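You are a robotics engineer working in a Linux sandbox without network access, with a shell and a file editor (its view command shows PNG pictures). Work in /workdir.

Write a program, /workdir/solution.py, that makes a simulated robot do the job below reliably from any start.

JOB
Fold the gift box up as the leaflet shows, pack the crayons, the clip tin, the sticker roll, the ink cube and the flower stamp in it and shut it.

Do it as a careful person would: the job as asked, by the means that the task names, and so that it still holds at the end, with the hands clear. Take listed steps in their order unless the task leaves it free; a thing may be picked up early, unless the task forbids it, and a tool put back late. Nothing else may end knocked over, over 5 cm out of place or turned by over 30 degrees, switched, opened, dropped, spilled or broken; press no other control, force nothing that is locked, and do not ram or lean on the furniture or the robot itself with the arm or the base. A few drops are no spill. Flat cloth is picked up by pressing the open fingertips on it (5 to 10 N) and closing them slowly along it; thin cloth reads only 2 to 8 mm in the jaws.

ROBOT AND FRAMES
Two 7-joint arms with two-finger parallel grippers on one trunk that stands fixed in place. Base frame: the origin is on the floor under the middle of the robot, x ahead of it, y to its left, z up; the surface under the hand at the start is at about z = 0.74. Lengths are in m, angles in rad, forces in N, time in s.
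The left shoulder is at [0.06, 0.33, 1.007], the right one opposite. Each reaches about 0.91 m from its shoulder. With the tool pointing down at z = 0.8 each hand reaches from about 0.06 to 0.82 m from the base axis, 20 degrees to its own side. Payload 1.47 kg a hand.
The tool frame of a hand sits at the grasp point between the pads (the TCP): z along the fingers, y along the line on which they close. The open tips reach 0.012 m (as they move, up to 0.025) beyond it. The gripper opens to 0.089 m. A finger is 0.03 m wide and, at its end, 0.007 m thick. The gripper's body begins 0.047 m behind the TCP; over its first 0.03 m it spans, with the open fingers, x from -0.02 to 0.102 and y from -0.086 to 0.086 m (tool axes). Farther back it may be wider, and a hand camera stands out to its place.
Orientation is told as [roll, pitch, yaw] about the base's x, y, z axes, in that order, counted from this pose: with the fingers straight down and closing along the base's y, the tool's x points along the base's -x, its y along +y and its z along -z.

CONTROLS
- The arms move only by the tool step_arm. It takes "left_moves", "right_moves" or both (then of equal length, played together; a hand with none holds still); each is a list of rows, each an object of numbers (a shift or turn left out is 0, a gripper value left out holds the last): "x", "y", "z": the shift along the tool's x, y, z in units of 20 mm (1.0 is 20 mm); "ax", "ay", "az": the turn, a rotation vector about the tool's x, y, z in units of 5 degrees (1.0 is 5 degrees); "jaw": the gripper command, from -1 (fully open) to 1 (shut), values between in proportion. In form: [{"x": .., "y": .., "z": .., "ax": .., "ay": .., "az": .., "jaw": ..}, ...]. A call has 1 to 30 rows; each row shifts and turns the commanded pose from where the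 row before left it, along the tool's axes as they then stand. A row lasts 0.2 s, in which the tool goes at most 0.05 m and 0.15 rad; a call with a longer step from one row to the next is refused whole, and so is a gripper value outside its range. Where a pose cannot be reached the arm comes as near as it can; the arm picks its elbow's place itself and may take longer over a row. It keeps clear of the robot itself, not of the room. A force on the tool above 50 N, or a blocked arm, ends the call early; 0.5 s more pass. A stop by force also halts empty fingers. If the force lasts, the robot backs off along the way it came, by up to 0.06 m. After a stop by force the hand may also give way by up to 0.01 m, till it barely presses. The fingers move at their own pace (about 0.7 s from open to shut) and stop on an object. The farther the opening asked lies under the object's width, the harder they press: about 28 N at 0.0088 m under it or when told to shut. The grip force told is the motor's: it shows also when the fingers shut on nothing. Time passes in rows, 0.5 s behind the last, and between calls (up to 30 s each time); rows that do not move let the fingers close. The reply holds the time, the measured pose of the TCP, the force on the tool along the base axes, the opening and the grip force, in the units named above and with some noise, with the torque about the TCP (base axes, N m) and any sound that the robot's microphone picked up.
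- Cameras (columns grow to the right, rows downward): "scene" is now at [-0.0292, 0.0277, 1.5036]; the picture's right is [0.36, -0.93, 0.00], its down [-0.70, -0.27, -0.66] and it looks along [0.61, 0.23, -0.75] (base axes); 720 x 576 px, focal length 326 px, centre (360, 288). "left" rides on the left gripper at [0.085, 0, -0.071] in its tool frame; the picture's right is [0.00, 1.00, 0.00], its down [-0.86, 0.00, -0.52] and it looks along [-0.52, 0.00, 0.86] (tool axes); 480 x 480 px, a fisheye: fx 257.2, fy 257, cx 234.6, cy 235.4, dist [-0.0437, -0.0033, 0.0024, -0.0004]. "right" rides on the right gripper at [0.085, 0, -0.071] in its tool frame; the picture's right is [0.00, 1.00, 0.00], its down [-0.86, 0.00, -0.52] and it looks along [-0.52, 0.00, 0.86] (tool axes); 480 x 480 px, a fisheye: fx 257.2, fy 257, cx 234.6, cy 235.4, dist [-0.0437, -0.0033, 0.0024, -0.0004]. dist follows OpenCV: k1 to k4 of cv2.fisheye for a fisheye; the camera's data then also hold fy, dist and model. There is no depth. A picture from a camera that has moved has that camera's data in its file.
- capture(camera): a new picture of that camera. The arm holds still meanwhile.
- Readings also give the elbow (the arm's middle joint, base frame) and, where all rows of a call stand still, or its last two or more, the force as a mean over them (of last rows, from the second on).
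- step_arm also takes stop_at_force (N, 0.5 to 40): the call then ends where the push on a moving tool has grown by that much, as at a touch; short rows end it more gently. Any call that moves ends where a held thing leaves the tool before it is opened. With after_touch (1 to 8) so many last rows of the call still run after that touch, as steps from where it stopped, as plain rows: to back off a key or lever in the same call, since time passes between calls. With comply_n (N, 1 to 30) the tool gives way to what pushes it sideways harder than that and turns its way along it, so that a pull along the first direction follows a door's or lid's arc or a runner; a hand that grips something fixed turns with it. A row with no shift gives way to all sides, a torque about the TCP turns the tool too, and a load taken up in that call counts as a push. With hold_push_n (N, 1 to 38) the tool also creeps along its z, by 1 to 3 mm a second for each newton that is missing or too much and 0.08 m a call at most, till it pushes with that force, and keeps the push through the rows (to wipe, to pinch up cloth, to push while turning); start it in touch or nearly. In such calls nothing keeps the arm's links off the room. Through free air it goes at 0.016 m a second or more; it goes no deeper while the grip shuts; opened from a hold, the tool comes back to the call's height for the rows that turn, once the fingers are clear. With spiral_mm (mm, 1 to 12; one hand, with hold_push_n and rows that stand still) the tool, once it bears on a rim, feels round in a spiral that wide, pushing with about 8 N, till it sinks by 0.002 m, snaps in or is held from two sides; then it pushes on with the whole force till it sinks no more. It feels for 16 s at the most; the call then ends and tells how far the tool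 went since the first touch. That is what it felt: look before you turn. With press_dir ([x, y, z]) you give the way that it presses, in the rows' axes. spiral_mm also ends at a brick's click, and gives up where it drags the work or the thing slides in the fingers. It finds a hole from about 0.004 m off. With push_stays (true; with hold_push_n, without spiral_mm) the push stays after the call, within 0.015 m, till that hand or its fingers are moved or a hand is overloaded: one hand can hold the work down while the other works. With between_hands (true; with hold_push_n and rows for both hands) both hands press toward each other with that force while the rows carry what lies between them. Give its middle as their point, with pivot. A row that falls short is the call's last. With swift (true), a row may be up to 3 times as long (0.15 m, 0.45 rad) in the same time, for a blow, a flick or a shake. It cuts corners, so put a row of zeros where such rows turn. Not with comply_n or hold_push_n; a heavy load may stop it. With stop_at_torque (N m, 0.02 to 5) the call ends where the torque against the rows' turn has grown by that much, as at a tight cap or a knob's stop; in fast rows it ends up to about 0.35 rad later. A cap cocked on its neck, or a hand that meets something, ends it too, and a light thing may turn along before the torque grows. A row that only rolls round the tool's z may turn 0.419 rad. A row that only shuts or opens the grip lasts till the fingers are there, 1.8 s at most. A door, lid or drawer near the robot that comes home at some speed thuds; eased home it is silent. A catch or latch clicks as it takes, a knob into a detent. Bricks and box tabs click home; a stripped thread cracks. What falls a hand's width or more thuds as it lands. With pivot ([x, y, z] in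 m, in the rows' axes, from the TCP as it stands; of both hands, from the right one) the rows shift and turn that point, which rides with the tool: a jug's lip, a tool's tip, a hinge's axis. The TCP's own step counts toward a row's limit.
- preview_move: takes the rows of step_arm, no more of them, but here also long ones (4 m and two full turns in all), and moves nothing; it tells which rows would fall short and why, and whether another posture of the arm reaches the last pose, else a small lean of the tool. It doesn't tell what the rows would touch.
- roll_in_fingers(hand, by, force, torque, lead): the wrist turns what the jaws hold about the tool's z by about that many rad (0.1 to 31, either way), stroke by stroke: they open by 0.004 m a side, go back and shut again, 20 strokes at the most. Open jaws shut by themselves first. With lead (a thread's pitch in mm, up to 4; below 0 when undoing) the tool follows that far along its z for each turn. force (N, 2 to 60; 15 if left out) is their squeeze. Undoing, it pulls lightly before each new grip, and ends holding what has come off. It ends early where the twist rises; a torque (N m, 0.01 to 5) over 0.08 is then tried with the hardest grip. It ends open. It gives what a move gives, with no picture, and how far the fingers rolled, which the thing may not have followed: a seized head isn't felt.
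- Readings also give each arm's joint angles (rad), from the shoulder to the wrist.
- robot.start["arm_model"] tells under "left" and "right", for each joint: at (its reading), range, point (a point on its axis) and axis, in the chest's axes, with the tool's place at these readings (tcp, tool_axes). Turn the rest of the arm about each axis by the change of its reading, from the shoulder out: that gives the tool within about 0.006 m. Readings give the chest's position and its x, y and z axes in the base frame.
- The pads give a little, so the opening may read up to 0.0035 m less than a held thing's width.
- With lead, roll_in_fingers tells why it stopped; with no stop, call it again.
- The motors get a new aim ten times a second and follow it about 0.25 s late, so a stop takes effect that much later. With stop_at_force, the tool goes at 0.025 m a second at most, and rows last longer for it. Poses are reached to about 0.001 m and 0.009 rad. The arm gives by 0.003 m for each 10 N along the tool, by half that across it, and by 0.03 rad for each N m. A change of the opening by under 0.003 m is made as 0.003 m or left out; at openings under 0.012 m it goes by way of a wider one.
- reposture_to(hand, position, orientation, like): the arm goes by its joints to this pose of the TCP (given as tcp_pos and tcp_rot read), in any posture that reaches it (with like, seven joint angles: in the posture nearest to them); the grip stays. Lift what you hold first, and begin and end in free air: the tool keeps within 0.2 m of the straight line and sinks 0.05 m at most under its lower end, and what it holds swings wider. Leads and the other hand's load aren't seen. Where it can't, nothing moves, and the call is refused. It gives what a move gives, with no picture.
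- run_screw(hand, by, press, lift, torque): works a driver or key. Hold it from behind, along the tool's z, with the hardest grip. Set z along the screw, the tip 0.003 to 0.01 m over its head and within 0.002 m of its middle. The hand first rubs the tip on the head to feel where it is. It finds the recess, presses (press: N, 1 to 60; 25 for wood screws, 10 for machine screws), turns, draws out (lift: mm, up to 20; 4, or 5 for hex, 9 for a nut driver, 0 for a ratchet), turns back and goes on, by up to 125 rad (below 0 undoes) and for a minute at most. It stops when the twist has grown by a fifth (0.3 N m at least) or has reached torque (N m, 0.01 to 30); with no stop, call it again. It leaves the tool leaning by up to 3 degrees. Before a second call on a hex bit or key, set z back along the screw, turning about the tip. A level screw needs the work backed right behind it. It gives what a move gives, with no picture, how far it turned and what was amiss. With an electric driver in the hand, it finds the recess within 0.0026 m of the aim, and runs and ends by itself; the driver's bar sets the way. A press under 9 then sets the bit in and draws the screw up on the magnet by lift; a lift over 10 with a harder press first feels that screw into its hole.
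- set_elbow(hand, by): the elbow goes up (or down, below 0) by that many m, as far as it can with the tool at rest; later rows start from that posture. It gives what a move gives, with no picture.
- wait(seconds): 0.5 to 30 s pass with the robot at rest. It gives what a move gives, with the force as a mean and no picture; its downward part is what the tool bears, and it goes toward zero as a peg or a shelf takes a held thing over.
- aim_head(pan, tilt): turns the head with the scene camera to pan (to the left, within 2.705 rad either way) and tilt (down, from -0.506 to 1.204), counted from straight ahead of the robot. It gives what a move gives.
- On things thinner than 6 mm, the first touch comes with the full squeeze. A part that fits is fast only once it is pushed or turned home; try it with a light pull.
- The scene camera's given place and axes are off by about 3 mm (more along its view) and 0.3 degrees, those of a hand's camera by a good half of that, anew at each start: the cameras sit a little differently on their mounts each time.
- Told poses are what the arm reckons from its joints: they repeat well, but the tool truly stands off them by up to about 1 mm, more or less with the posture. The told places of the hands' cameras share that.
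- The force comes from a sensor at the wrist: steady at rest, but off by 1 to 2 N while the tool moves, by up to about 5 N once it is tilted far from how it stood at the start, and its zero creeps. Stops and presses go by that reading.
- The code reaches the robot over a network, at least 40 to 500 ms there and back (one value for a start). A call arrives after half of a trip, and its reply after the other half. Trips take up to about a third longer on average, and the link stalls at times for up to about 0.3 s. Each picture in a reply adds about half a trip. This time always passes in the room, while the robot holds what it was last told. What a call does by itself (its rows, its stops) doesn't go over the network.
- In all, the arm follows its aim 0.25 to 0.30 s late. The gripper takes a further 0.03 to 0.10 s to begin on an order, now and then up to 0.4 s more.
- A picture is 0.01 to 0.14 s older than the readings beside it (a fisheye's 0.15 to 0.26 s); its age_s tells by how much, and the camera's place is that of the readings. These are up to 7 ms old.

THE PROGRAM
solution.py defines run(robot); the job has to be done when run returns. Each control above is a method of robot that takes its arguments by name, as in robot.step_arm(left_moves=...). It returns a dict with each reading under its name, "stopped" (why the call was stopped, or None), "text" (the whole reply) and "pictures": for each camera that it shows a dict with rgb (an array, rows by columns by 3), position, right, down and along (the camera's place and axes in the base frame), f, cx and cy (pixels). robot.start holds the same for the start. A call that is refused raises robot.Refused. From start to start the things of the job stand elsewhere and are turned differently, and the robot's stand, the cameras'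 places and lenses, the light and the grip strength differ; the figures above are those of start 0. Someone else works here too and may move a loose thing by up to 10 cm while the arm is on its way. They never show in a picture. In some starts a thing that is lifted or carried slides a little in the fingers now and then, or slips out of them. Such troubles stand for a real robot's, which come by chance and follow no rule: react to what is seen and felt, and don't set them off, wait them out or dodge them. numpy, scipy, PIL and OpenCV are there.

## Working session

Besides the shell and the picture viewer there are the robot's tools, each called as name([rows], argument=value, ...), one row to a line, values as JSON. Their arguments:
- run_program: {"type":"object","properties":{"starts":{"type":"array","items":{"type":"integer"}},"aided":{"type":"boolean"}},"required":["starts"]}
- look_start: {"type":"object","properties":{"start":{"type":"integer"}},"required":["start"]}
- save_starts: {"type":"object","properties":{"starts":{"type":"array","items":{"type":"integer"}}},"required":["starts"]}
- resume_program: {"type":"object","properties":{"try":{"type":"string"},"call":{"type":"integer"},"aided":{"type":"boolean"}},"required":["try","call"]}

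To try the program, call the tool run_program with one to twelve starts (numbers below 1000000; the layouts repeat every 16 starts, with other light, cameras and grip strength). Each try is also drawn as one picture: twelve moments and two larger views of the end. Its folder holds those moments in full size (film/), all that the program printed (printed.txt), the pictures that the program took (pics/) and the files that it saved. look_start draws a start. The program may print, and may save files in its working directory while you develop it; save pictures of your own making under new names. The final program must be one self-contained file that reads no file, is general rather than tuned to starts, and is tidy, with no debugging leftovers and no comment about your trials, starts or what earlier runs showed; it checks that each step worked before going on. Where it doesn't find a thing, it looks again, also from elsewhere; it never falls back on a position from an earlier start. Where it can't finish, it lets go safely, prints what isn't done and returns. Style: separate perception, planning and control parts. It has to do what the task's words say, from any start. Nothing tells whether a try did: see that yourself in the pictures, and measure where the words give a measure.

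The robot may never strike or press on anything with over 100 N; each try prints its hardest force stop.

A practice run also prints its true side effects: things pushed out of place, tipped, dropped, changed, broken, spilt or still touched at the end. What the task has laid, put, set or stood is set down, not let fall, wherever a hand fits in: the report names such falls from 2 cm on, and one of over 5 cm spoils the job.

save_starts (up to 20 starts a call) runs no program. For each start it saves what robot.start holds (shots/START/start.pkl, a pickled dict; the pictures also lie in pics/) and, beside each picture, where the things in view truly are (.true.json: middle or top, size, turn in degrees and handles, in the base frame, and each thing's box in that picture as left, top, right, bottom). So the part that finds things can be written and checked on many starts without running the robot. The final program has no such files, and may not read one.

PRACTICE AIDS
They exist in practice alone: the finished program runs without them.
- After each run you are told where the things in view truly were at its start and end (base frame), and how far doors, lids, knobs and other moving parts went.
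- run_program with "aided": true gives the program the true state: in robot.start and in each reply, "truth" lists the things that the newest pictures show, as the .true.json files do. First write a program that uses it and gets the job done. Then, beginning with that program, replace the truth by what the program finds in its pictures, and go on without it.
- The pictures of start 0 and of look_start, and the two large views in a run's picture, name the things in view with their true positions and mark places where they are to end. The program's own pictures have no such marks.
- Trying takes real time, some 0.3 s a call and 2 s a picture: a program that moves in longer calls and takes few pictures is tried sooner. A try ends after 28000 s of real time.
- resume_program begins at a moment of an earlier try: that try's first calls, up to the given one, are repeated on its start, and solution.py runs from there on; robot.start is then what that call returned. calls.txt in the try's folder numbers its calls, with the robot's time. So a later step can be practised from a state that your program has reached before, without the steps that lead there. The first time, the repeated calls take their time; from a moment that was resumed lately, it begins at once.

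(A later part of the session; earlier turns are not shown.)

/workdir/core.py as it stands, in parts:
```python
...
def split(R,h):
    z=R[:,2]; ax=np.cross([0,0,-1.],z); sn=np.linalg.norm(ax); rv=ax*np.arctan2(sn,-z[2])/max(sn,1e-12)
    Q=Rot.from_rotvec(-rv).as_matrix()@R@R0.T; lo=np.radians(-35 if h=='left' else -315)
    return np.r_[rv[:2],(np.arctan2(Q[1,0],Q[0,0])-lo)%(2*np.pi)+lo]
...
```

```bash
cd /workdir; sed -n 925,1436p solution.py
```

```text
OPEN = 89.0
ROWS_PER_CALL = 30
JOINT_GIVE = np.diag([0.5, 0.9, 1.9, 1.0, 2.2, 1.4, 1.0])
TOOL_GIVE = np.diag([0.18, 0.18, 0.25])


def finger_length(opening):
    """From the TCP to the fingertips, which swing forward as the jaws shut."""
    swing = np.linspace(48.7, 0, 50)
    gap = 2 * (9 + 35.465 * cosd(swing) - 42.039 * sind(swing))
    return np.interp(opening, gap, 35.465 * sind(swing) + 42.039 * cosd(swing)) - 30.039


def tcp(pose):
    return pose.backed(finger_length(pose.opening)).tip


def between(hand, a, b, share):
    x, y, yaw = attitude(hand, a.axes) * (1 - share) + attitude(hand, b.axes) * share
    return Pose(a.tip * (1 - share) + b.tip * share, turn(vec(x, y, 0), 1) @ ori(yaw),
                a.opening if a.opening == b.opening else a.opening * (1 - share) + b.opening * share)


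def row(a, b):
    """The row of step_arm that leads from one pose to the next."""
    shift, swing = a.axes.T @ (tcp(b) - tcp(a)), Rotation.from_matrix(a.axes.T @ b.axes).as_rotvec()
    values = dict(zip(("x", "y", "z", "ax", "ay", "az"), np.r_[shift / 20, np.degrees(swing) / 5].round(6).tolist()))
    return values if a.opening == b.opening else {**values, "jaw": float(np.clip(1 - 2 * b.opening / OPEN, -1, 1))}


class Hands:
    """Both arms. Poses and forces are given in the frame at `place`, which is the box's once it is known."""

    def __init__(self, robot):
        self.robot, self.reading, self.model = robot, robot.start, robot.start.get("arm_model")
        self.place, self.clicks, self.carrying = np.zeros(3), 0, False
        self.aims = {hand: self._measured(hand, self.opening(hand)) for hand in SIDE}

    def call(self, control, **arguments):
        try:
            reply = getattr(self.robot, control)(**arguments)
        except self.robot.Refused as refusal:
            raise Failed(f"{control} is refused: {refusal}") from refusal
        self.clicks += sum(line.count("click") for line in re.findall(r"heard:.*", reply["text"]))
        if "left_tcp_pos" in reply:
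            self.reading = reply
        return reply

    def picture(self, camera):
        return self.call("capture", camera=camera)["pictures"][camera]

    def _measured(self, hand, opening):
        axes = Rotation.from_euler("xyz", self.reading[hand + "_tcp_rot"]).as_matrix() @ TOOL_DOWN
        point = np.array(self.reading[hand + "_tcp_pos"]) * 1000 - TABLE_TOP
        return Pose(point + axes[:, 2] * finger_length(opening), axes, opening)

    def aim(self, hand):
        return self.aims[hand].into(self.place)

    def pose(self, hand):
        return self._measured(hand, self.aims[hand].opening).into(self.place)

    def force(self, hand):
        return turn(Z, -self.place[2]) @ self.reading[hand + "_ft_force"]

    def opening(self, hand):
        return self.reading[hand + "_opening"] * 1000

    def give(self, hand):
        """How far the fingertips yield to a force, as a matrix in mm per N."""
        model, rotation, shift, joints = self.model[hand], np.eye(3), np.zeros(3), []
        changes = np.subtract(self.reading[hand + "_joint angles"], model["at"])
        for point, axis, change in zip(model["point"], model["axis"], changes):
            point, axis = rotation @ point + shift, rotation @ axis
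            joints.append((point, axis))
            swing = turn(axis, np.degrees(change))
            rotation, shift = swing @ rotation, swing @ (shift - point) + point
        tool = rotation @ np.transpose(model["tool_axes"])
        tip = rotation @ model["tcp"] + shift + tool[:, 2] * finger_length(0) / 1000
        levers = np.transpose([np.cross(axis, tip - point) for point, axis in joints])
        frame = turn(Z, self.place[2])
        return frame.T @ (levers @ JOINT_GIVE @ levers.T + tool @ TOOL_GIVE @ tool.T) @ frame

    def _complete(self, hand, path, count, ease):
        """The path in the table frame, from the present aim on, with nothing left out."""
        poses = [self.aim(hand)]
        for pose in path + path[-1:] * (count - len(path)):
            poses.append(Pose(*(old if new is None else new for old, new in zip(poses[-1], pose))))
        if ease:
            back = poses[-2].tip - poses[-1].tip
            poses[-1:-1] = [poses[-1].shifted(back * min(share, gap / max(np.linalg.norm(back), 1e-6)))
                            for gap, share in ((25, 0.6), (11, 0.35), (4, 0.15), (1.5, 0.05))]
        return [self.aims[hand]] + [pose.out_of(self.place) for pose in poses[1:]]

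    def go(self, step=40, swing=8.0, still=0, ease=False, touch=None, **paths):
        """Move the named hands together, each through a pose or a list of poses.

        A row goes at most `step` mm and `swing` degrees; `still` rows of rest follow; `ease` slows
        down toward the end. With `touch` the move ends at that force; the result tells if it did.
        """
        paths = {hand: path if isinstance(path, list) else [path] for hand, path in paths.items()}
        count = max(map(len, paths.values()))
        paths = {hand: self._complete(hand, path, count, ease) for hand, path in paths.items()}
        frames = []
        for legs in zip(*(zip(path, path[1:]) for path in paths.values())):
            rows = 1
            for hand, (a, b) in zip(paths, legs):
                change = np.abs(attitude(hand, b.axes) - attitude(hand, a.axes))
                angle = np.linalg.norm(change) + 0.3 * min(change[2], np.linalg.norm(change[:2]))
                rows = max(rows, int(np.ceil(max(np.linalg.norm(tcp(b) - tcp(a)) / step, angle / swing) - 1e-6)))
            frames += [{hand: between(hand, a, b, k / rows) for hand, (a, b) in zip(paths, legs)}
                       for k in range(1, rows + 1)]
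        return self._play(frames + frames[-1:] * still, {"stop_at_force": touch} if touch else {})

    def _play(self, frames, options):
        while frames:
            batch = frames[:ROWS_PER_CALL]
            moves = {hand + "_moves": [row(a[hand], b[hand]) for a, b in zip([self.aims] + batch, batch)]
                     for hand in batch[0]}
            reply = self.call("step_arm", **moves, **options)
            stop, wanted = reply["stopped"] or "", dict(self.aims)
            done = int(re.search(r"row (\d+)", stop).group(1)) if re.search(r"row \d", stop) else len(batch)
            self.aims.update(batch[done - 1])
            if stop or "out of reach" in reply["text"]:
                self.aims = {hand: self._measured(hand, self.aims[hand].opening) for hand in SIDE}
            if "out of reach" in reply["text"]:
                raise Failed("a pose is out of reach")
            if "as much as was asked" in stop:
                return True
            if stop and (self.carrying or "left the tool" not in stop):
                raise Failed(stop)
            frames = [{**wanted, **frame} for frame in frames[done - 1:]] if stop else frames[done:]
            if stop:
                self.aims = {hand: aim.opened(aim.opening + 1e-6) for hand, aim in self.aims.items()}
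        return False

    def reposture(self, hand, joints=None):
        """In free air, go to the present aim by the joints; that also clears what error the rows have built up."""
        aim = self.aims[hand]
        with contextlib.suppress(Failed):
            self.call("reposture_to", hand=hand, position=((tcp(aim) + TABLE_TOP) / 1000).tolist(),
                      orientation=Rotation.from_matrix(aim.axes @ TOOL_DOWN).as_euler("xyz").tolist(),
                      like=list(joints or self.reading[hand + "_joint angles"]))

    def set_right_elbow(self, outward=1.3):
        """Up and a little to one side, where the shoulder's joints are far from their ends."""
        aim = self.aims["right"]
        x, y, _ = aim.backed(WRIST_BACK).tip - SHOULDER["right"]
        bearing = np.arctan2(y, x)
        roll = np.clip(bearing - np.pi - np.radians(attitude("right", aim.axes)[2]), -2.9, 2.9)
        self.reposture("right", [float(bearing) - outward, 0.5, outward, 2.1, -outward / 4, 0.9, float(roll)])

    def press(self, force, **poses):
        """Come down on these poses and press there."""
        self.go(**{hand: pose.shifted(Z) for hand, pose in poses.items()}, ease=True)
        self.go(**{hand: [pose, pose.shifted(-self.give(hand) @ Z * force)] for hand, pose in poses.items()},
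                step=3, still=1)

    def bear(self, hand, force):
        """Add a downward push to what the hand holds."""
        self.go(**{hand: self.aim(hand).shifted(-self.give(hand) @ Z * force)}, step=3)

    def lift(self, *hands, by=Z * 70):
        """Take the push off first, so that nothing is dragged, and then rise."""
        self.go(**{hand: [Pose(self.pose(hand).tip + shift) for shift in (0, Z * 12, by)] for hand in hands}, step=25)

    def seek(self, hand, direction, force, zero):
        """Creep along `direction` until the hand pushes with this force; `zero` is the reading when free."""
        for _ in range(8):
            push = (zero - self.force(hand)) @ direction
            if 0.7 * force - 0.3 < push < 1.1 * force + 1.5:
                return
            shift = self.give(hand) @ direction * (force - push) if push > 0.6 else direction * 1.2
            self.go(**{hand: self.aim(hand).shifted(shift)}, still=2)
        raise Failed(f"the {hand} hand feels nothing to push on")

    def expect_grip(self, hand, least, most, what):
        if not least <= self.opening(hand) <= most:
            raise Failed(f"the {hand} hand has not got hold of {what}")

    def let_go(self, hand):
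        """Loosen the grip and draw the fingers back."""
        pose = self.pose(hand)
        loose = pose.opened(max(pose.opening, min(self.opening(hand) + 32, OPEN)))
        self.go(**{hand: [pose, loose, loose, loose, loose.backed(np.clip(230 - pose.tip[2], 0, 60))]}, step=15)

# ======================================================================================
# Control: the steps of the job
# ======================================================================================

HOME = {"left": Pose(vec(390, 400, 380), ori(15), OPEN), "right": Pose(vec(390, -280, 380), ori(), OPEN)}
LEFT_ELBOW_OUT = [1.0, -0.7, -0.8, 2.0, -0.5, 1.7, -2.6]
HEAD_AIMS = ((0.2, 0.95), (0.35, 0.85), (0.05, 1.05))
PARKED = Pose(vec(-20, 230, 150), ori(0, -10))
FROM_SIDE = Pose(vec(0, -150, 200), ori(0, 20), OPEN)
FROM_TOP = Pose(vec(45, -52, 195), ori(-90, 20), OPEN)
FROM_BEHIND = Pose(vec(40, -90, 220), ori(-170, 15), OPEN)
FROM_FRONT = Pose(vec(-50, -120, 180), ori(-30, 15), OPEN)
WORK_AREA = vec(450, -100)
LID_HINGE = BACK_HINGE + Z * WALL


class Work:
    """The hands, and what has been seen of the table, the box and the things."""

    def __init__(self, robot):
        self.hands, self.tints, self.mount = Hands(robot), [], np.zeros(6)
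        self.table = self.box = self.goal = None
        self.things, self.bumps = {}, []

    def believe(self, box):
        self.box, self.hands.place = box, box.place

    def view(self, pose=None):
        """A picture from the right hand, which first goes to the pose if there is one."""
        if pose is not None:
            self.hands.go(right=pose, still=1)
        return View(self.hands.picture("right"), self.tints, self.mount)

    def look(self, poses, folds=(), calibrate=False):
        """See where the box stands and measure the folds, given with their expected angles; returns the views."""
        views = [self.view(pose) for pose in poses]
        for another in (FROM_FRONT, FROM_SIDE.shifted(Z * 50), None):
            box = measure_box(views, self.box.with_folds(dict(folds)), list(folds), self.mount if calibrate else None)
            if box:
                self.hands.set_right_elbow()
                self.believe(box)
                return views
            if another:
                views.append(self.view(another))
        raise Failed("the box is not to be seen")

    def park_left(self, pose=PARKED):
        self.hands.go(left=pose)
        self.hands.reposture("left")

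    def move_box(self, stage):
        """By the wall that the left hand holds, draw the box to the best place for this stage."""
        place = choose_place(self.table, stage, self.box.place)
        u, v, yaw = relative(place, self.box.place)
        self.hands.go(left=self.hands.aim("left").swung(turn(Z, yaw), 0).shifted(vec(u, v, 0)), step=12, swing=3)
        self.believe(Box(place, self.box.folds))

    def withdraw(self):
        """Let go, and take the hands up and to their own sides, as far as that can be done."""
        hands = self.hands
        for hand in ("right", "left"):
            with contextlib.suppress(Failed):
                hands.let_go(hand)
        for hand, rest in (("right", FROM_SIDE), ("left", PARKED)) if self.box else ():
            u, v, z = hands.pose(hand).tip
            with contextlib.suppress(Failed):
                hands.go(**{hand: [Pose(vec(u, v, max(z, 90))), Pose(rest.tip), rest]})
            hands.reposture(hand)

    def unfolded(self, least, *names):
        return [name for name in names if self.box.angle(name) < least]


# ---- Laying the blank where both hands can work on it ----

def survey(work):
    """With the arms out of the way, map the table and find the blank."""
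    hands = work.hands
    hands.place = np.zeros(3)
    hands.go(**HOME)
    hands.reposture("left", LEFT_ELBOW_OUT)
    hands.set_right_elbow()
    for pan, tilt in HEAD_AIMS:
        hands.call("aim_head", pan=pan, tilt=tilt)
        scene = View(hands.picture("scene"), [])
        work.table = TableMap(scene)
        box = find_blank(scene, work.table)
        if box:
            work.goal = choose_place(work.table, SIDES_STAGE, box.place)
            found = {name: find_thing(scene, name, WORK_AREA, 330) for name in THINGS}
            work.things = {name: matches[0].lie for name, matches in found.items() if matches}
            return work.believe(box)
    raise Failed("the flat box is not to be seen")


def slide(hands, grips, route):
    """Press on both side flaps and slide the blank, a little too far as it lags behind the fingers.

    Tells whether it went all the way; a finger can jam on the card.
    """
    hands.press(11, **grips)
    start, paths, last = {hand: hands.aim(hand) for hand in SIDE}, {hand: [] for hand in SIDE}, np.zeros(3)
    for place in route:
        move = relative(place, hands.place) * [1.2, 1.2, 1.35]
        count = int(np.linalg.norm((move - last) / [12, 12, 3.5])) + 1
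        for u, v, yaw in np.linspace(last, move, count + 1)[1:]:
            for hand, grip in grips.items():
                paths[hand].append(start[hand].shifted(turn(Z, yaw) @ grip.tip - grip.tip + vec(u, v, 0)))
        last = move
    jammed = hands.go(**paths, touch=25, still=1)
    hands.lift(*SIDE)
    return not jammed


def lay_out(work):
    hands = work.hands
    survey(work)
    for _ in range(5):
        route = slide_route(work.table, work.box.place, work.goal)
        grips = slide_grips([work.box.place] + route)
        hands.go(**{hand: grip.shifted(Z * 70) for hand, grip in grips.items()}, still=1)
        seen = fit_box([work.view()], work.box, mount=work.mount.copy())
        if seen.support["all"] < 0.6 or np.linalg.norm(seen.place - work.box.place) > 15:
            survey(work)
            continue
        if not near(work.box.place, work.goal, 20, 6):
            if not slide(hands, grips, route):
                survey(work)
                continue
            work.believe(Box(work.goal))
        work.park_left()
        work.look([FROM_BEHIND, FROM_TOP, FROM_SIDE], calibrate=True)
        if near(work.box.place, work.goal, 30, 10):
            return
    raise Failed("the flat box does not slide to where it can be folded")


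# ---- Side walls and ears ----

RIGHT_HINGE = -V * HALF_WIDTH + Z * SKIN
BESIDE_BLANK = pad_at(vec(0, 141, 2), ori(0, -4), OPEN, -V)


def pin(hands, hand, v, lean, **other):
    """Hold the card down with shut fingers, while the other hand goes to its pose."""
    axes = ori(0, -lean * SIDE[hand])
    pose = Pose(vec(0, v * SIDE[hand], CARD + tip_drop(axes)), axes, 0)
    hands.go(**{hand: pose.shifted(Z * 65)}, **other)
    hands.press(20, **{hand: pose})


def crease_right(hands):
    """With the right flap held down, push on the blank's far edge and raise all the rest by it."""
    def edge(angle):
        return polar(RIGHT_HINGE, V, angle, 2 * HALF_WIDTH + WALL, -1.0)

    def carried(angle, push):
        return Pose(start + edge(angle) - edge(0) - give @ polar(0, V, angle, push))

    hands.go(left=BESIDE_BLANK, ease=True, still=2)
    zero, give = hands.force("left"), hands.give("left")
    hands.seek("left", -Z, 1.5, zero)
    touching = hands.aim("left").shifted(V * (HALF_WIDTH + WALL - 141))
    hands.go(left=[touching, touching.shifted(-give @ V * 3)], step=3, still=2)
    hands.seek("left", -V, 6, zero)
    start = hands.pose("left").tip
    hands.go(left=[carried(a, 6) for a in (1, 2.5, 4.5, 7.5, 11, *np.linspace(15, 48, 8))]
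             + [carried(a, 5) for a in (42, 36, 30, 24, 19)] + [carried(16, 0), carried(16, -20)], step=20)


def crease_left(hands, goal):
    """Scoop up the raised left flap, pinch it and fold it up while drawing the blank to the goal."""
    def scoop(angle, along, opening=OPEN):
        return pad_at(polar(RIGHT_HINGE, V, angle, along, -SKIN), ori(0, -40), opening, -V)

    def pinched(angle):
        return Pose(polar(RIGHT_HINGE, V, angle, 202), ori(0, angle - 90), 0)

    hands.go(left=[scoop(15, 255), scoop(9, 250), scoop(1.35, 245)], ease=True)
    hands.go(left=[scoop(*p) for p in ((1.45, 227), (2, 218), (5, 214), (10, 211), (16, 207))]
             + [scoop(a, 202) for a in (22, 29, 36, 43, 50)] + [scoop(50, 202, 45), scoop(50, 202, 15), pinched(50)],
             step=20, still=2)
    hands.expect_grip("left", 1.2, 6, "the left flap")
    hands.go(left=[pinched(a) for a in (55, 60, 65, 70, 65, 60, 55, 50)])
    hands.lift("right", by=vec(0, -25, 70))
    move = relative(goal, hands.place) + V * 11
    path = []
    for share in np.linspace(0, 1, 13)[1:]:
        angle, hinge = 50 + 45 * share, polar(RIGHT_HINGE, V, 50.3 - 50 * share, 2 * HALF_WIDTH)
        pose = Pose(polar(hinge, V, angle, 18.8), ori(0, angle - 90))
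        path.append(pose.swung(turn(Z, move[2] * share), 0).shifted(move * [share, share, 0]))
    hands.go(left=path)
    hands.place = goal
    tip = hands.aim("left").tip
    hands.go(left=[Pose(tip + V * 5, ori(0, -10)), Pose(tip + vec(0, 8, 5), ori(0, -20), 45), Pose(vec(0, 125, 75))],
             step=15)


def crease_sides(work):
    """Bend both side flaps off the table, so that a finger gets under them."""
    if work.unfolded(14, "right side"):
        pin(work.hands, "right", 116, 25, left=BESIDE_BLANK.shifted(Z * 48))
        crease_right(work.hands)
    else:
        pin(work.hands, "right", 116, 25, left=BESIDE_BLANK.shifted(vec(0, 15, 70)))
    crease_left(work.hands, work.goal)
    work.box.place = work.goal
    work.park_left()
    work.look([FROM_TOP, FROM_SIDE], {"left side": 46, "right side": 25})
    if work.unfolded(14, "left side", "right side"):
        raise Failed("the side flaps stay flat")


def fold_side(hands, hand, rest):
    """Push a side wall over as far as it goes, so that it springs back to upright."""
    out = V * SIDE[hand]
    hinge = out * HALF_WIDTH + Z * SKIN

    def finger(angle):
        if angle < 60:
            edge = polar(hinge, out, angle, WALL, -SKIN)
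            return edge + out * 4 - Z * min(edge[2] - 3, 11)
        return polar(hinge, out, angle, np.interp(angle, (100, 130), (33, 38)), -SKIN) + out * 4 - Z * 2.3

    pin(hands, OTHER[hand], 40, 15, **{hand: Pose(out * 160 + Z * 80, ori(0, -30 * SIDE[hand]), 0)})
    hands.go(**{hand: [Pose(out * 150 + Z * 45), Pose(finger(rest - 10) + out * 8)]}, ease=True)
    give = hands.give(hand)
    pushes = [(a, 2) for a in np.arange(rest, 136, 7)]
    pushes += [(140, 6), (143, 10), (146, 14), (149, 18), (152, 20), (153, 21)]
    path = [Pose(finger(a) + give @ (polar(0, out, a, 0, push) - out * 3 * (a < 60))) for a, push in pushes]
    hands.go(**{hand: path}, still=6)
    hands.go(**{hand: [Pose(finger(140)), Pose(finger(95) + Z * 15), Pose(out * 125 + Z * 70)]})
    hands.lift(OTHER[hand], by=Z * 80)


def ears(*hands):
    return [f"{hand} {end} ear" for hand in hands for end in ("front", "back")]


def fold_sides(work):
    for hand in ("right", "left"):
        if work.unfolded(76, hand + " side"):
            fold_side(work.hands, hand, np.clip(work.box.angle(hand + " side"), 20, 45))
    work.park_left()
    work.look([FROM_TOP, FROM_SIDE], {"left side": 82, "right side": 82, **dict.fromkeys(ears(*SIDE), -31)})
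    if work.unfolded(76, "left side", "right side"):
        raise Failed("a side wall does not stay up")


def crimp_ear(hands, hand, end, gap):
    """Sweep an ear round with one finger and squeeze it against its wall, so that it stays square."""
    out, ahead = V * SIDE[hand], U * end
    hinge = out * HALF_WIDTH + ahead * EAR_HINGE

    def sweep(angle, opening=None, height=7):
        along, back = ahead * cosd(angle) - out * sind(angle), out * cosd(angle) + ahead * sind(angle)
        point = (hinge + along * np.interp(angle, (25, 80, 110, 160), (46, 33, 33, 38))
                 + back * (SKIN + 15.3 * abs(back[0])) + out * 8 * np.clip(3 * back @ out, 0, 1)
                 + Z * (height + np.interp(angle, (20, 70), (1.5, 3))))
        axes = ori(0, -SIDE[hand] * np.interp(angle, (20, 70), (10, 0)))
        return pad_at(point, axes, opening or np.interp(angle, (30, 80), (0, 44)), out)

    def squeeze(opening):
        return pad_at(hinge - ahead * 22 + out * SKIN + Z * 11, ori(), opening, -out)

    def release(angle):
        """The pad's edge stays well short of the ear's end, which would wedge between the fingers."""
        return pad_at(hinge + ahead * (15 + 33 * cosd(angle)) - out * 33 * sind(angle) + Z * 11, ori(),
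                      33 * sind(angle) + 6, out)

    hands.go(**{hand: [sweep(-65, height=65), sweep(-65)]}, ease=True)
    hands.go(**{hand: [sweep(a) for a in (*range(-55, 16, 10), *range(25, 116, 15))]
                + [sweep(128, 36), squeeze(27), squeeze(gap)]}, step=25, still=2)
    hands.go(**{hand: [release(a) for a in (152, 135, 115, 95)] + [sweep(75, 44), sweep(75, 44, 70)]}, step=25)


def crimp_ears(work, hand):
    for name, end, gap in zip(ears(hand), (-1, 1), (17, 13)):
        if work.unfolded(77, name):
            crimp_ear(work.hands, hand, end, gap if work.box.angle(name) < 40 else gap - 3)


def fold_left_ears(work):
    hands = work.hands
    pin(hands, "right", 40, 15, left=Pose(vec(-60, 150, 90), ori(0, -10), 0))
    crimp_ears(work, "left")
    hands.lift("right", by=Z * 80)
    work.park_left([hands.aim("left").shifted(Z * 30), PARKED])
    work.look([FROM_TOP, FROM_SIDE], {"left side": 82, **dict.fromkeys(ears("left"), 86)})
    if work.unfolded(77, *ears("left")):
        raise Failed("a left ear does not stay in")


def hold_left_wall(work):
    hands, grip = work.hands, Pose(vec(10, HALF_WIDTH, 16), ori(180), 36)
    if hands.aim("left").tip[2] > 50:
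        hands.go(left=[grip.shifted(vec(0, 50, 100)), grip.shifted(Z * 55)])
        hands.go(left=grip, ease=True)
        hands.go(left=[grip.opened(18), grip.opened(0)], still=2)
        work.box.folds["left side"] = 90
    hands.expect_grip("left", 1.2, 6, "the left wall")


def straighten_right_wall(hands):
    wide, pinch = Pose(vec(0, -HALF_WIDTH - 16, 18), ori(), 60), Pose(vec(0, -HALF_WIDTH + 1, 18), ori(), 6)
    hands.go(right=[wide.shifted(Z * 55), wide], ease=True)
    hands.go(right=[pinch] * 4 + [wide, wide, wide.shifted(Z * 55)], step=6)


def fold_right_ears(work):
    hold_left_wall(work)
    work.look([FROM_SIDE])
    if work.unfolded(76, "right side"):
        straighten_right_wall(work.hands)
    crimp_ears(work, "right")
    work.hands.go(right=work.hands.aim("right").shifted(Z * 30))
    work.look([FROM_FRONT, FROM_SIDE], {"right side": 82, **dict.fromkeys(ears("right"), 85)})
    if work.unfolded(77, *ears("right")) or work.unfolded(76, "right side"):
        raise Failed("the right wall and its ears do not stay square")


# ---- Front wall ----

FRONT_WALL, TABS = 43.2, 2
```

```bash
cd /workdir; sed -n 1,40p solution.py; sed -n 1436,1918p solution.py
```

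```text
"""Fold the gift box, pack the five things in it and shut it.

Parts: geometry, perception, planning, control (the hands, then the steps of the job), run.
Lengths are in mm, angles in degrees, forces in N. The table frame is the base frame lifted to
the table top. The box frame lies under the middle of the box's floor, with u toward the lid,
v to the left and z up.
"""
import contextlib
import functools
import itertools
import re
from collections import namedtuple

import cv2
import numpy as np
from scipy import ndimage
from scipy.optimize import least_squares
from scipy.spatial.transform import Rotation

# ======================================================================================
# Geometry
# ======================================================================================

U, V, Z = np.eye(3)
TABLE_TOP = np.array([0.0, 0.0, 740.0])
TOOL_DOWN = np.diag([-1.0, 1.0, -1.0])
SIDE = {"left": 1, "right": -1}
OTHER = {"left": "right", "right": "left"}
YAW_FROM = {"left": -35, "right": -315}

CARD = 2.8
SKIN = CARD / 2
HALF_DEPTH, HALF_WIDTH = 71.6, 91.6
WALL, EAR_HINGE = 42.9, 68.3
LID_LENGTH, LID_HALF_WIDTH = 132.5, 87.7
FRONT_HINGE = -U * HALF_DEPTH + Z * SKIN
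BACK_HINGE = U * HALF_DEPTH + Z * SKIN


class Failed(Exception):

def raise_front(hands):
    """Tip the box back to get a finger under the front panel, and push that upright."""
    def behind(edge, lean, overlap):
        axes = ori(90, 24, -lean)
        return Pose(edge + axes[:, 2] * overlap - axes[:, 1] * np.sign(axes[0, 1]) * 7.5, axes, 0)

    def edge(angle):
        return polar(FRONT_HINGE, -U, angle, 91.4, -SKIN)

    def pushing(angle):
        return behind(edge(angle) + U * min(6, angle / 10), np.interp(angle, (45, 84), (28, 0)),
                      np.interp(angle, (45, 90), (16, 9)))

    def tipped(pose, angle):
        return pose.swung(turn(V, angle), U * HALF_DEPTH)

    held, under = hands.aim("left"), behind(turn(V, 12) @ (edge(0) - U * HALF_DEPTH) + vec(HALF_DEPTH, 0, -5), 28, 16)
    hands.go(left=tipped(held, 12), right=under.shifted(vec(-22, 0, 45)))
    hands.go(right=[under.shifted(-U * 22), under], step=20, ease=True)
    hands.go(left=[tipped(held, a) for a in (9, 6, 3, 0)] + [held.shifted(-Z * 1.5)],
             right=[pushing(a) for a in (29, 30, 32, 35, 42, 49, 56, 63, 70, 77, 84, 90)], step=20, still=1)


def on_inner_panel(bend, opening=0, front=90):
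    """The far finger on the inner panel, with that bent in by `bend` and the front wall raised by `front`."""
    hinge = polar(FRONT_HINGE, -U, front, FRONT_WALL)
    point = (polar(hinge, -U, front + bend, np.interp(bend, (14, 48), (41, 33)), -SKIN)
             + U * np.interp(bend, (0, 15, 70), (6, 10, 3)))
    return Pose(point - U * (opening / 2 + 7.5) + Z * 6.1 * min(1, bend / 40), ori(90, 24), opening)


def astride_front(bend, along):
    """The far finger on the inner panel, and the near one outside the upright front wall."""
    hinge = polar(FRONT_HINGE + Z * FRONT_WALL, -U, 90 + min(bend - 12, 98), 6.5)
    point, roll = polar(hinge, -U, 90 + bend, along, -SKIN), np.interp(bend, (90, 135), (24, 14))
    opening = point[0] + np.interp(bend, (105, 125), (79, 73))
    return pad_at(point + U + Z * 15 * sind(roll), ori(90, roll), opening, -U)


def raise_front_again(hands, front, bend):
    """Push a front wall that has sprung half way back upright by its inner panel."""
    path = [on_inner_panel(bend, front=angle).shifted(-Z * 6) for angle in np.linspace(front - 15, 90, 8)]
    hands.go(right=[path[0].shifted(vec(-15, 0, 50)), path[0].shifted(-U * 15)])
    hands.go(right=path, step=20, still=1)


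def bend_front_in(hands, bend):
    """Push the top of the upright front panel over the ears, and get the fingers astride the wall."""
    hands.go(right=[on_inner_panel(a) for a in (7, 14, 21, 28, 28, 38, 48, 58, 68) if a > bend]
             + [on_inner_panel(72, 18), on_inner_panel(76, 35), on_inner_panel(84, 35)], step=15, still=1)
    return [astride_front(95, 26), astride_front(105, 28)]


def catch_front(hands, front):
    """Push a front wall whose top is bent far in upright with the near finger, and get astride it."""
    def pushing(angle, pitch=-40, opening=70):
        return pad_at(polar(FRONT_HINGE, -U, angle, 36, -SKIN), ori(90, 16, pitch), opening, U)

    path = [pushing(angle) for angle in np.linspace(front - 15, 90, 8)]
    hands.go(right=[path[0].backed(60), path[0]])
    hands.go(right=path + [pushing(90, -40, 44)], step=15, still=2)
    return [pushing(90, -30, 42), pushing(90, -20, 40), pushing(90, -10, 39)]


def draw_inner_down(hands, way_in):
    """With the far finger, draw the inner panel down against the wall."""
    hands.go(right=way_in + [astride_front(*p) for p in ((115, 31), (125, 35), (135, 38), (145, 41), (152, 43))],
             step=15, still=1)
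    hands.go(right=round_front_wall(6, 8, 31), step=5, swing=2.3)
    hands.go(right=[round_front_wall(*p) for p in ((5, 8, 26), (5, 8, 22), (6, 6, 19), (7, 4, 16), (8, 2, 13))])
    hands.expect_grip("right", 7, 27, "the doubled front wall")


def round_front_wall(height, pitch, opening):
    """The fingers on both sides of the doubled wall, the far one pressing at this height."""
    point = vec(opening - 72 - (43 - height) * sind(max(pitch, 0)), 0, height + 3.6)
    return pad_at(point, ori(90, 14, pitch), opening, -U)


def squeeze_front(hands):
    """Squeeze the doubled wall, rocking the hand, until it is so thin that its tabs stand over their slots."""
    for height, pitch in [(10, 1)] + [(13, 4), (13, -2)] * 8:
        hands.go(right=round_front_wall(height, pitch, 10).opened(0), still=2)
        if hands.opening("right") < 9.9:
            break
    hands.expect_grip("right", 7, 14, "the doubled front wall")
    hands.bear("right", 8)


def latch_front(hands):
    """Press on the wall's top and ease the squeeze, until both tabs click into their slots."""
    loose, squeezed = hands.aim("left").opened(30), round_front_wall(10, 0, 10)
    top = Pose(vec(-67, 58, 46.5 + tip_drop(ori(180, -30))), ori(180, -30), 0)
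    squeeze_front(hands)
    hands.go(left=[loose, loose.shifted(Z * 60), top.shifted(vec(0, 15, 30))])
    for opening in (14, 18, 14, 24):
        hands.press(12, left=top)
        hands.go(right=squeezed.opened(opening), still=3)
        if hands.clicks >= TABS:
            break
        hands.go(left=top.shifted(Z * 8), step=5)
        squeeze_front(hands)
    hands.bear("left", 8)
    hands.go(right=[squeezed.opened(30)] * 3 + [squeezed.opened(30).backed(65)])
    hands.lift("left", by=vec(0, 40, 60))
    if hands.clicks < TABS:
        raise Failed("the tabs do not click into their slots")


def fold_front(work):
    hands = work.hands
    if work.box.angle("front"):  # it has been raised before
        views = work.look([FROM_TOP, FROM_SIDE])
        work.believe(search_front(views, work.box))
    front, bend = work.box.angle("front"), work.box.angle("rim") + work.box.angle("inner")
    hold_left_wall(work)
    work.move_box(FRONT_STAGE)
    hands.go(right=Pose(vec(20, -110, 170), ori(90), 0))
    hands.set_right_elbow(-0.5)
    work.box.folds.update(front=51, rim=45, inner=2)  # as they spring back if the hand loses them
    if front < 20:
        raise_front(hands)
    elif bend < 65:
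        raise_front_again(hands, front, bend)
    draw_inner_down(hands, bend_front_in(hands, bend) if bend < 65 else catch_front(hands, front))
    latch_front(hands)
    hands.go(left=PARKED._replace(axes=ori(200, -15)), right=FROM_SIDE)
    hands.reposture("left")
    work.box.folds.update({**dict.fromkeys(["left side", "right side", *ears(*SIDE)], 89), "rim": 85, "inner": 95})
    work.look([FROM_SIDE, FROM_TOP], {"front": 89})
    if work.unfolded(84, "front"):
        raise Failed("the front wall does not stay up")


# ---- Back wall, wings and tuck ----

def hold_front_wall(hands):
    grip = Pose(vec(-68.35, 48, 19), ori(-90, -22), 40)
    hands.go(left=grip.backed(75), right=FROM_SIDE._replace(axes=ori(-90, 30)).shifted(U * 80))
    hands.go(left=grip, ease=True)
    hands.go(left=[grip.opened(22), grip.opened(0)], still=2)
    hands.expect_grip("left", 7, 13, "the front wall")


def raise_lid(hands):
    """Tip the box forward to get a finger under the right wing, and push the lid upright."""
    def under(corner, overlap):
        axes = ori(-90, 40)
        point = corner + axes[:, 2] * overlap / sind(40) - axes[:, 0] * np.sign(axes[1, 0]) * 15
        return pad_at(point, axes, OPEN, -U)

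    def corner(angle):
        return polar(BACK_HINGE, U, angle, 125, -SKIN) - V * 122

    def tipped(pose, angle):
        return pose.swung(turn(V, -angle), -U * 73)

    grip, raised = hands.aim("left"), turn(V, -12) @ (corner(0) + U * 73) - vec(73, 0, 14)
    hands.go(left=tipped(grip, 12), right=under(raised, -15))
    hands.go(right=under(raised, 9), step=15, still=1)
    hands.go(left=[tipped(grip, a) for a in (9, 6, 3, 0)] + [grip.shifted(-Z * 1.5)],
             right=[under(corner(a), np.interp(a, (24, 60), (10, 15)))
                    for a in (24, 25, 27, 31, 37, 44, 51, 58, 65, 72, 79, 85, 90)], step=20, still=1)


def wing_pose(hand, angle, opening=0, forward=0.0, outward=31):
    """Fingers on a wing of the upright lid, with the wing folded by `angle`."""
    side, swing = SIDE[hand], turn(Z, angle * SIDE[hand])
    point = LID_HINGE + V * side * LID_HALF_WIDTH + Z * 96 + swing @ (V * side * outward - U * forward)
    return Pose(point, swing @ ori(90 * side, -20 * side), opening)


def tuck_pose(hand, opening=0, back=90.0, lean=0.0):
    """Fingers on the tuck, with back wall and lid in line at the angle `back`."""
    hinge = polar(BACK_HINGE, U, back, WALL + LID_LENGTH) + V * 50 * SIDE[hand]
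    return Pose(polar(hinge, U, 90 + lean, 12), turn(V, -lean) @ ori(-90 * SIDE[hand], -22 * SIDE[hand]), opening)


def take_tuck(hands, hand, via):
    hands.go(**{hand: via + [tuck_pose(hand, 50).backed(50)]})
    hands.go(**{hand: [tuck_pose(hand, opening) for opening in (50, 14, 0)]}, step=20, still=2)
    hands.expect_grip(hand, 1.2, 6, "the tuck")
    hands.bear(hand, 5)


def fold_wing(hands, hand):
    """Twist the pinched wing forward, then squeeze it against the lid so that it stays square."""
    side = SIDE[hand]

    def astride(angle, opening=None):
        swing, half = turn(Z, (angle / 2 - 90) * side), 90 - angle / 2
        point = LID_HINGE + V * side * LID_HALF_WIDTH + Z * 94 + swing @ V * side * (14 - 25 * cosd(half))
        span = 50 * sind(half) + CARD * cosd(half)
        return Pose(point, swing @ ori(90, -20 * side), span if opening is None else opening)

    hands.expect_grip(hand, 1.2, 6, f"the {hand} wing")
    there_and_back = (*np.linspace(0, 125, 9)[1:], 125, *np.linspace(125, 70, 6))
    hands.go(**{hand: [wing_pose(hand, a) for a in there_and_back]}, still=1)
    loose, round_it = wing_pose(hand, 70, 26), astride(60, 76)
    hands.go(**{hand: [loose, loose.backed(42), loose.backed(42).shifted(V * side * 45),
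                       round_it.shifted(vec(20, 62 * side, 40)), round_it.shifted(vec(40, 28 * side, 0))]})
    hands.go(**{hand: round_it}, step=20, still=1)
    hands.go(**{hand: [astride(a) for a in (65, 80, 95, 110, 125, 140, 152)] + [astride(170, 0)]}, step=15, still=3)
    hands.expect_grip(hand, 4.2, 10, f"the folded {hand} wing")
    hands.go(**{hand: [astride(140), astride(110), astride(85), astride(80, 60),
                       astride(80, 60).shifted(vec(0, 25 * side, 36))]}, step=20, still=1)


def fold_lid(work):
    """Raise the back wall and fold wings and tuck, while one hand or the other holds the lid upright."""
    hands = work.hands
    hold_front_wall(hands)
    work.move_box(LID_STAGE)
    raise_lid(hands)
    hands.go(right=[wing_pose("right", 0, *grip) for grip in ((OPEN, 43, 31), (40, 18.6, 0), (14, 5, 0), (0, 0, 0))],
             step=20, still=2)
    hands.expect_grip("right", 1.2, 6, "the lid")
    hands.bear("right", 5)
    loose = hands.pose("left").opened(36)
    take_tuck(hands, "left", [loose, loose.backed(75), Pose(vec(-40, 130, 210), ori(270, -22), 50)])
    hands.go(right=[wing_pose("right", 0, *grip) for grip in ((0, 0, 0), (20, 0, 0), (20, 0, 31), (0, 0, 31))],
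             step=20, still=2)
    fold_wing(hands, "right")
    take_tuck(hands, "right", [Pose(vec(60, -115, 225), ori(90, 22), 50)])
    hands.go(left=[tuck_pose("left"), tuck_pose("left", 30), tuck_pose("left", 30).backed(50),
                   Pose(vec(50, 135, 250), ori(180, -20), 40), wing_pose("left", 0, 40).backed(60)])
    hands.go(left=[wing_pose("left", 0, opening) for opening in (40, 14, 0)], step=20, still=2)
    fold_wing(hands, "left")
    hands.go(left=Pose(vec(-20, 240, 250), ori(160, -15), 26))
    hands.go(right=[tuck_pose("right", 0, 90 - 50 * share, 55 * share) for share in np.linspace(0.1, 1, 10)], still=1)
    hands.go(right=[tuck_pose("right", 0, 40 + 5 * share, 55 - 40 * share) for share in np.linspace(0.25, 1, 4)]
             + [tuck_pose("right", 30, 45, 15), tuck_pose("right", 30, 45, 15).backed(60)], still=1)
    work.look([FROM_SIDE, FROM_FRONT], {"back": 41, "tuck": 54, "left wing": 92, "right wing": 92})
    if work.unfolded(25, "back", "tuck") or work.unfolded(80, "left wing", "right wing"):
        raise Failed("the lid's folds do not stay")


# ---- Packing ----

HOVER, CARRY, CROSS = 65.0, 29.0, 49.0
SEARCH_PLACES = flat((0, -240), (0, -110), (0, 10), (-110, -200), (110, -200), (0, -360))


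def look_round(work, name, place):
    """Look at a place from two or three sides: the thing if the views agree on it, and each view's matches."""
    point, views, matches = lying(name, place).into(work.box.place).middle, [], []
    packed = [other.out_of(work.box.place) for other in others_than(work, name) if stowed(other)]
    for pose in vantages(point, work.box):
        views.append(work.view(pose))
        matches.append([m for m in find_thing(views[-1], name, place, 200, work.box) if not mistaken(m.lie, packed)])
        found = triangulate(matches, work.box)
        if found or len(views) == 2 and not any(matches):
            break
    work.hands.set_right_elbow()
    if abs(point[0]) < HALF_DEPTH and abs(point[1]) < HALF_WIDTH:
        work.believe(measure_box(views, work.box) or work.box)
    for other, last in work.things.items():
        if other != name:
            seen = triangulate([find_thing(view, other, last.middle, 120, work.box) for view in views[:2]], work.box)
            work.things[other] = seen.lie if seen else last
    return found, sum(matches, [])


def locate(work, name):
    """See how the thing lies; if it is not where it was, look all round."""
    places = list(placed(SEARCH_PLACES, work.box.place))
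    for place in [work.things[name].middle] + places if name in work.things else places:
        for _ in range(2):
            found, matches = look_round(work, name, place)
            if found and np.linalg.norm((found.lie.middle - place)[:2]) < 80:
                work.things[name] = found.lie
                return found.lie.into(work.box.place)
            if not matches:
                break
            place = (found or min(matches, key=lambda m: m.misfit)).lie.middle
    raise Failed(f"no picture shows the {name}")


def others_than(work, name):
    return [lie.into(work.box.place) for lie in work.things.values() if lie.name != name]


def obstacles_to(work, name):
    return np.vstack([Box((0, 0, 0), work.box.folds).points(), *work.bumps,
                      *(other.points() for other in others_than(work, name))])


def reach_for(work, name, spot, movable):
    """Bring the open fingers round the thing, looking on the way whether it still lies there.

    A `movable` thing that is in the fingers' way is set aside first. The result is None if the
    thing has fallen into the box where it does no harm, and the fingers have no room round it.
    """
    def still_there():
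        return overhang(work.view(), name, work.things[name].points()) < 5 + lie.tilt() / 10

    hands = work.hands
    for _ in range(5):
        lie = locate(work, name)
        obstacles = obstacles_to(work, name)
        pick, put = plan_transfer(lie, spot, obstacles, work.box)
        if stowed(lie) and (work.bumps or hand_clearance(pick, obstacles) < -4):
            return None
        other = crowder(pick, [other for other in others_than(work, name) if other.name in movable])
        if other:
            transfer(work, other.name, free_spot(other, obstacles_to(work, other.name), work.box, work.table))
            continue
        hands.go(right=pick.shifted(Z * HOVER), still=1)
        if not still_there():
            continue
        hands.go(right=pick.shifted(Z * 28), still=1)
        if hands.go(right=pick, touch=8, still=1):
            pick = hands.pose("right").shifted(Z * 0.5)
        if still_there():
            if pick.tip[2] < lie.middle[2] + 4 + lie.tilt() / 6:
                return Transfer(pick, settled(put, lie, pick, spot))
            work.bumps.append(finger_tips(pick))
        hands.go(right=[pick.shifted(Z * 15), pick.shifted(Z * HOVER)])
    raise Failed(f"the fingers do not get round the {name}")


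def carry(work, name, pick, put):
    """Take the thing, carry it low, and bring it down till it stands."""
    def check_grip():
        hands.expect_grip("right", width - 7, width + 4, "the " + name)

    hands, width = work.hands, THINGS[name].width
    hands.go(right=[pick.opened(width + 2), pick.opened(width - 9)], still=2)
    work.bumps.append(finger_tips(pick))
    check_grip()
    work.bumps.clear()
    hands.carrying, held = True, put.opened(width - 9)
    gate = held.shifted(V * (-HALF_WIDTH - 55 - put.tip[1]))
    if pick.tip[1] < gate.tip[1] < put.tip[1]:
        route = [Pose(pick.tip + Z * CARRY), gate.shifted(Z * CARRY), gate.shifted(Z * CROSS)]
    else:
        route = [Pose(pick.tip + Z * CROSS)]
    hands.go(right=route + [held.shifted(Z * CROSS)], step=25, still=1)
    check_grip()
    box = measure_box([work.view()], work.box)
    if box and not near(box.place, work.box.place, 5, 3):
        work.believe(box)
    hands.go(right=[held.shifted(Z * CROSS), held.shifted(Z * 26)], still=1)
    hands.go(right=Pose(vec(*put.tip[:2], CARD + 2 + tip_drop(put.axes))), touch=4, still=1)


def set_down(work, name, opening):
    """Lower what the right hand still holds till it stands, open the fingers and rise."""
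    hands, pose = work.hands, work.hands.pose("right")
    if hands.carrying:
        hands.carrying, work.things[name] = False, lying(name, pose.out_of(hands.place).tip)
        if pose.tip[2] > CARD + GRIP_HEIGHT + 7 and hands.opening("right") > pose.opening + 2:
            hands.go(right=Pose(pose.tip * [1, 1, 0] + Z * GRIP_HEIGHT), touch=3, still=1)
    down = hands.pose("right").opened(max(opening, hands.opening("right")))
    hands.go(right=[down] * 3 + [down.shifted(Z * 15), Pose(down.tip * [1, 1, 0] + Z * (HOVER + 30))])


def transfer(work, name, spot, movable=()):
    way = reach_for(work, name, spot, movable)
    if way:
        try:
            carry(work, name, *way)
        finally:
            set_down(work, name, way.put.opening)


def pack(work, name):
    names = list(THINGS)
    for _ in range(2):
        spot = spot_in_box(name, others_than(work, name))
        transfer(work, name, spot, names[names.index(name) + 1:])
        lie = locate(work, name)
        if at_spot(lie, spot):
            break
    if not stowed(lie):
        raise Failed(f"the {name} did not come to lie well inside the box")


def check_packing(work):
    """Pack again whatever has been pushed into the lid's way since it was put in."""
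    for name in THINGS:
        if not stowed(work.things[name].into(work.box.place)) and not stowed(locate(work, name)):
            pack(work, name)


# ---- Shutting ----

def on_lid(back, lid, along):
    return polar(polar(BACK_HINGE, U, back, WALL), U, back + lid, along, -SKIN)


def shut(work):
    """Push the lid over from behind, while the right hand guides the tuck in behind the front wall."""
    def guide(u, z, lean):
        axes = turn(V, -lean) @ ori(0, 18)
        return Pose(vec(u, 0, z + tip_drop(ori(0, 18), 24)) + axes[:, 0] * 15, axes, 24)

    def behind(back):
        return pad_at(on_lid(back, 0, LID_LENGTH) + vec(8, 0, -22), ori(90, -8), 0, U)

    def pushing(lid, along, lean, opening=68):
        axes, outward = turn(V, lean) @ ori(90), polar(0, U, 90 + lid, 0, -1)
        return pad_at(on_lid(90, lid, along) + outward * max(0, -7 * axes[:, 1] @ outward), axes, opening, U)

    def tipping(lid):
        marks = (0, 20, 35, 50, 58, 64)
        return pushing(lid, np.interp(lid, marks, (108, 105, 88, 68, 60, 56)),
                       np.interp(lid, marks, (5, 12, 20, 26, 29, 29)), min(68, 3.4 * lid))

    def astride(lid, force):
        lean = np.degrees(np.arccos((74 - on_lid(90, lid, 62)[0]) / 68))
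        return pushing(lid, 62, lean).shifted(-give @ Z * force)

    hands = work.hands
    waiting, first = guide(-74, 22, 18), behind(min(work.box.angle("back"), 40) - 5)
    hands.reposture("left")
    hands.go(right=[Pose(vec(-60, -130, 130)), waiting.backed(70)])
    hands.go(right=[waiting.shifted(-U * 8), waiting], ease=True)
    hands.go(left=first.shifted(vec(25, 0, 140)))
    hands.go(left=first.shifted(U * 25))
    with contextlib.suppress(Failed):
        hands.call("set_elbow", hand="left", by=0.15)
    hands.go(left=[first] + [behind(back) for back in range(40, 91, 5)], step=20)
    hands.go(left=[tipping(lid) for lid in range(4, 65, 4)], step=20)
    give = hands.give("left")
    hands.go(left=astride(64, 3), step=4, still=1)
    hands.go(right=[guide(-92, 35, 15), guide(-94, 92, 5), guide(-86, 92, 5)], step=20)
    hands.go(right=[guide(u, z, 5) for u, z in ((-77, 83), (-67, 75), (-57, 70), (-49, 68))], step=6, still=1)
    for lid, force, u, z in ((69, 4, -53, 58), (74, 5, -57, 50), (78, 6, -60, 49), (81, 6, -62, 49)):
        hands.go(left=astride(lid, force), right=guide(u, z, 5), step=4, still=1)
    hands.go(right=[guide(-80, 55, 10), guide(-90, 110, 10)])
    hands.go(left=[astride(85, 7), astride(85, 7), astride(90, 8)], step=4, still=2)
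    off = astride(90, 0)
    hands.go(left=[off, off.shifted(vec(5, 0, 8)), off.shifted(vec(25, 0, 70))], step=15)
    hands.go(left=Pose(vec(40, 220, 230), ori(60, -10)), right=FROM_FRONT)
    work.box.folds.update({"back": 88, "lid": 92, "tuck": 88, "left wing": 90, "right wing": 90})
    views = work.look([FROM_FRONT, FROM_SIDE])
    if min(overhang(view, "card", work.box.points()) for view in views) > 6:
        raise Failed("the lid does not stay shut")


# ======================================================================================
# Run
# ======================================================================================

# Each step with the folds to measure anew before it is tried again, and the number of tries.
Step = namedtuple("Step", "task action folds tries")
STEPS = [
    Step("lay the box out", lay_out, None, 3),
    Step("crease the side flaps", crease_sides, ["left side", "right side"], 3),
    Step("fold the side walls up", fold_sides, ["left side", "right side"], 3),
    Step("fold the left ears in", fold_left_ears, ["left side", *ears("left")], 3),
    Step("fold the right ears in", fold_right_ears, ["right side", *ears("right")], 3),
    Step("fold and latch the front wall", fold_front, None, 3),
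    Step("fold back wall, wings and tuck", fold_lid, None, 1),
    *(Step(f"pack the {name}", functools.partial(pack, name=name), [], 5) for name in THINGS),
    Step("check the packing", check_packing, [], 3),
    Step("shut the lid", shut, None, 1),
]


def attempt(work, step):
    """Do the step; after a mishap let go, look at the box and try again. Tells whether it worked."""
    for count in range(step.tries):
        try:
            if count and step.folds is not None:
                work.look([FROM_TOP, FROM_SIDE], {name: work.box.angle(name) for name in step.folds})
            step.action(work)
            return True
        except (Failed, ValueError) as trouble:  # a ValueError comes of a fit that has nothing to go on
            print(f"Trouble while trying to {step.task}: {trouble}.")
            work.withdraw()
    return False


def run(robot):
    work = Work(robot)
    for index, step in enumerate(STEPS):
        if not attempt(work, step):
            print("Not done:", "; ".join(step.task for step in STEPS[index:]) + ".")
            return
    print("The box is folded, packed and shut.")
```

```bash
cd /workdir; python3 - <<'E'
from PIL import Image, ImageDraw
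r='runs/092_start1026'
fs=[r+'/pics/077_right.png',r+'/pics/079_right.png',r+'/pics/097_right.png',r+'/pics/099_right.png',r+'/pics/114_right.png',r+'/pics/116_right.png']
M=Image.new('RGB',(3*480,2*480))
for i,f in enumerate(fs):
    im=Image.open(f).convert('RGB'); ImageDraw.Draw(im).text((5,5),f.split('/')[-1],fill=(255,255,0))
    M.paste(im,((i%3)*480,(i//3)*480))
M.save('tmp/m1026.png')
E
```

```text
(no output)
```

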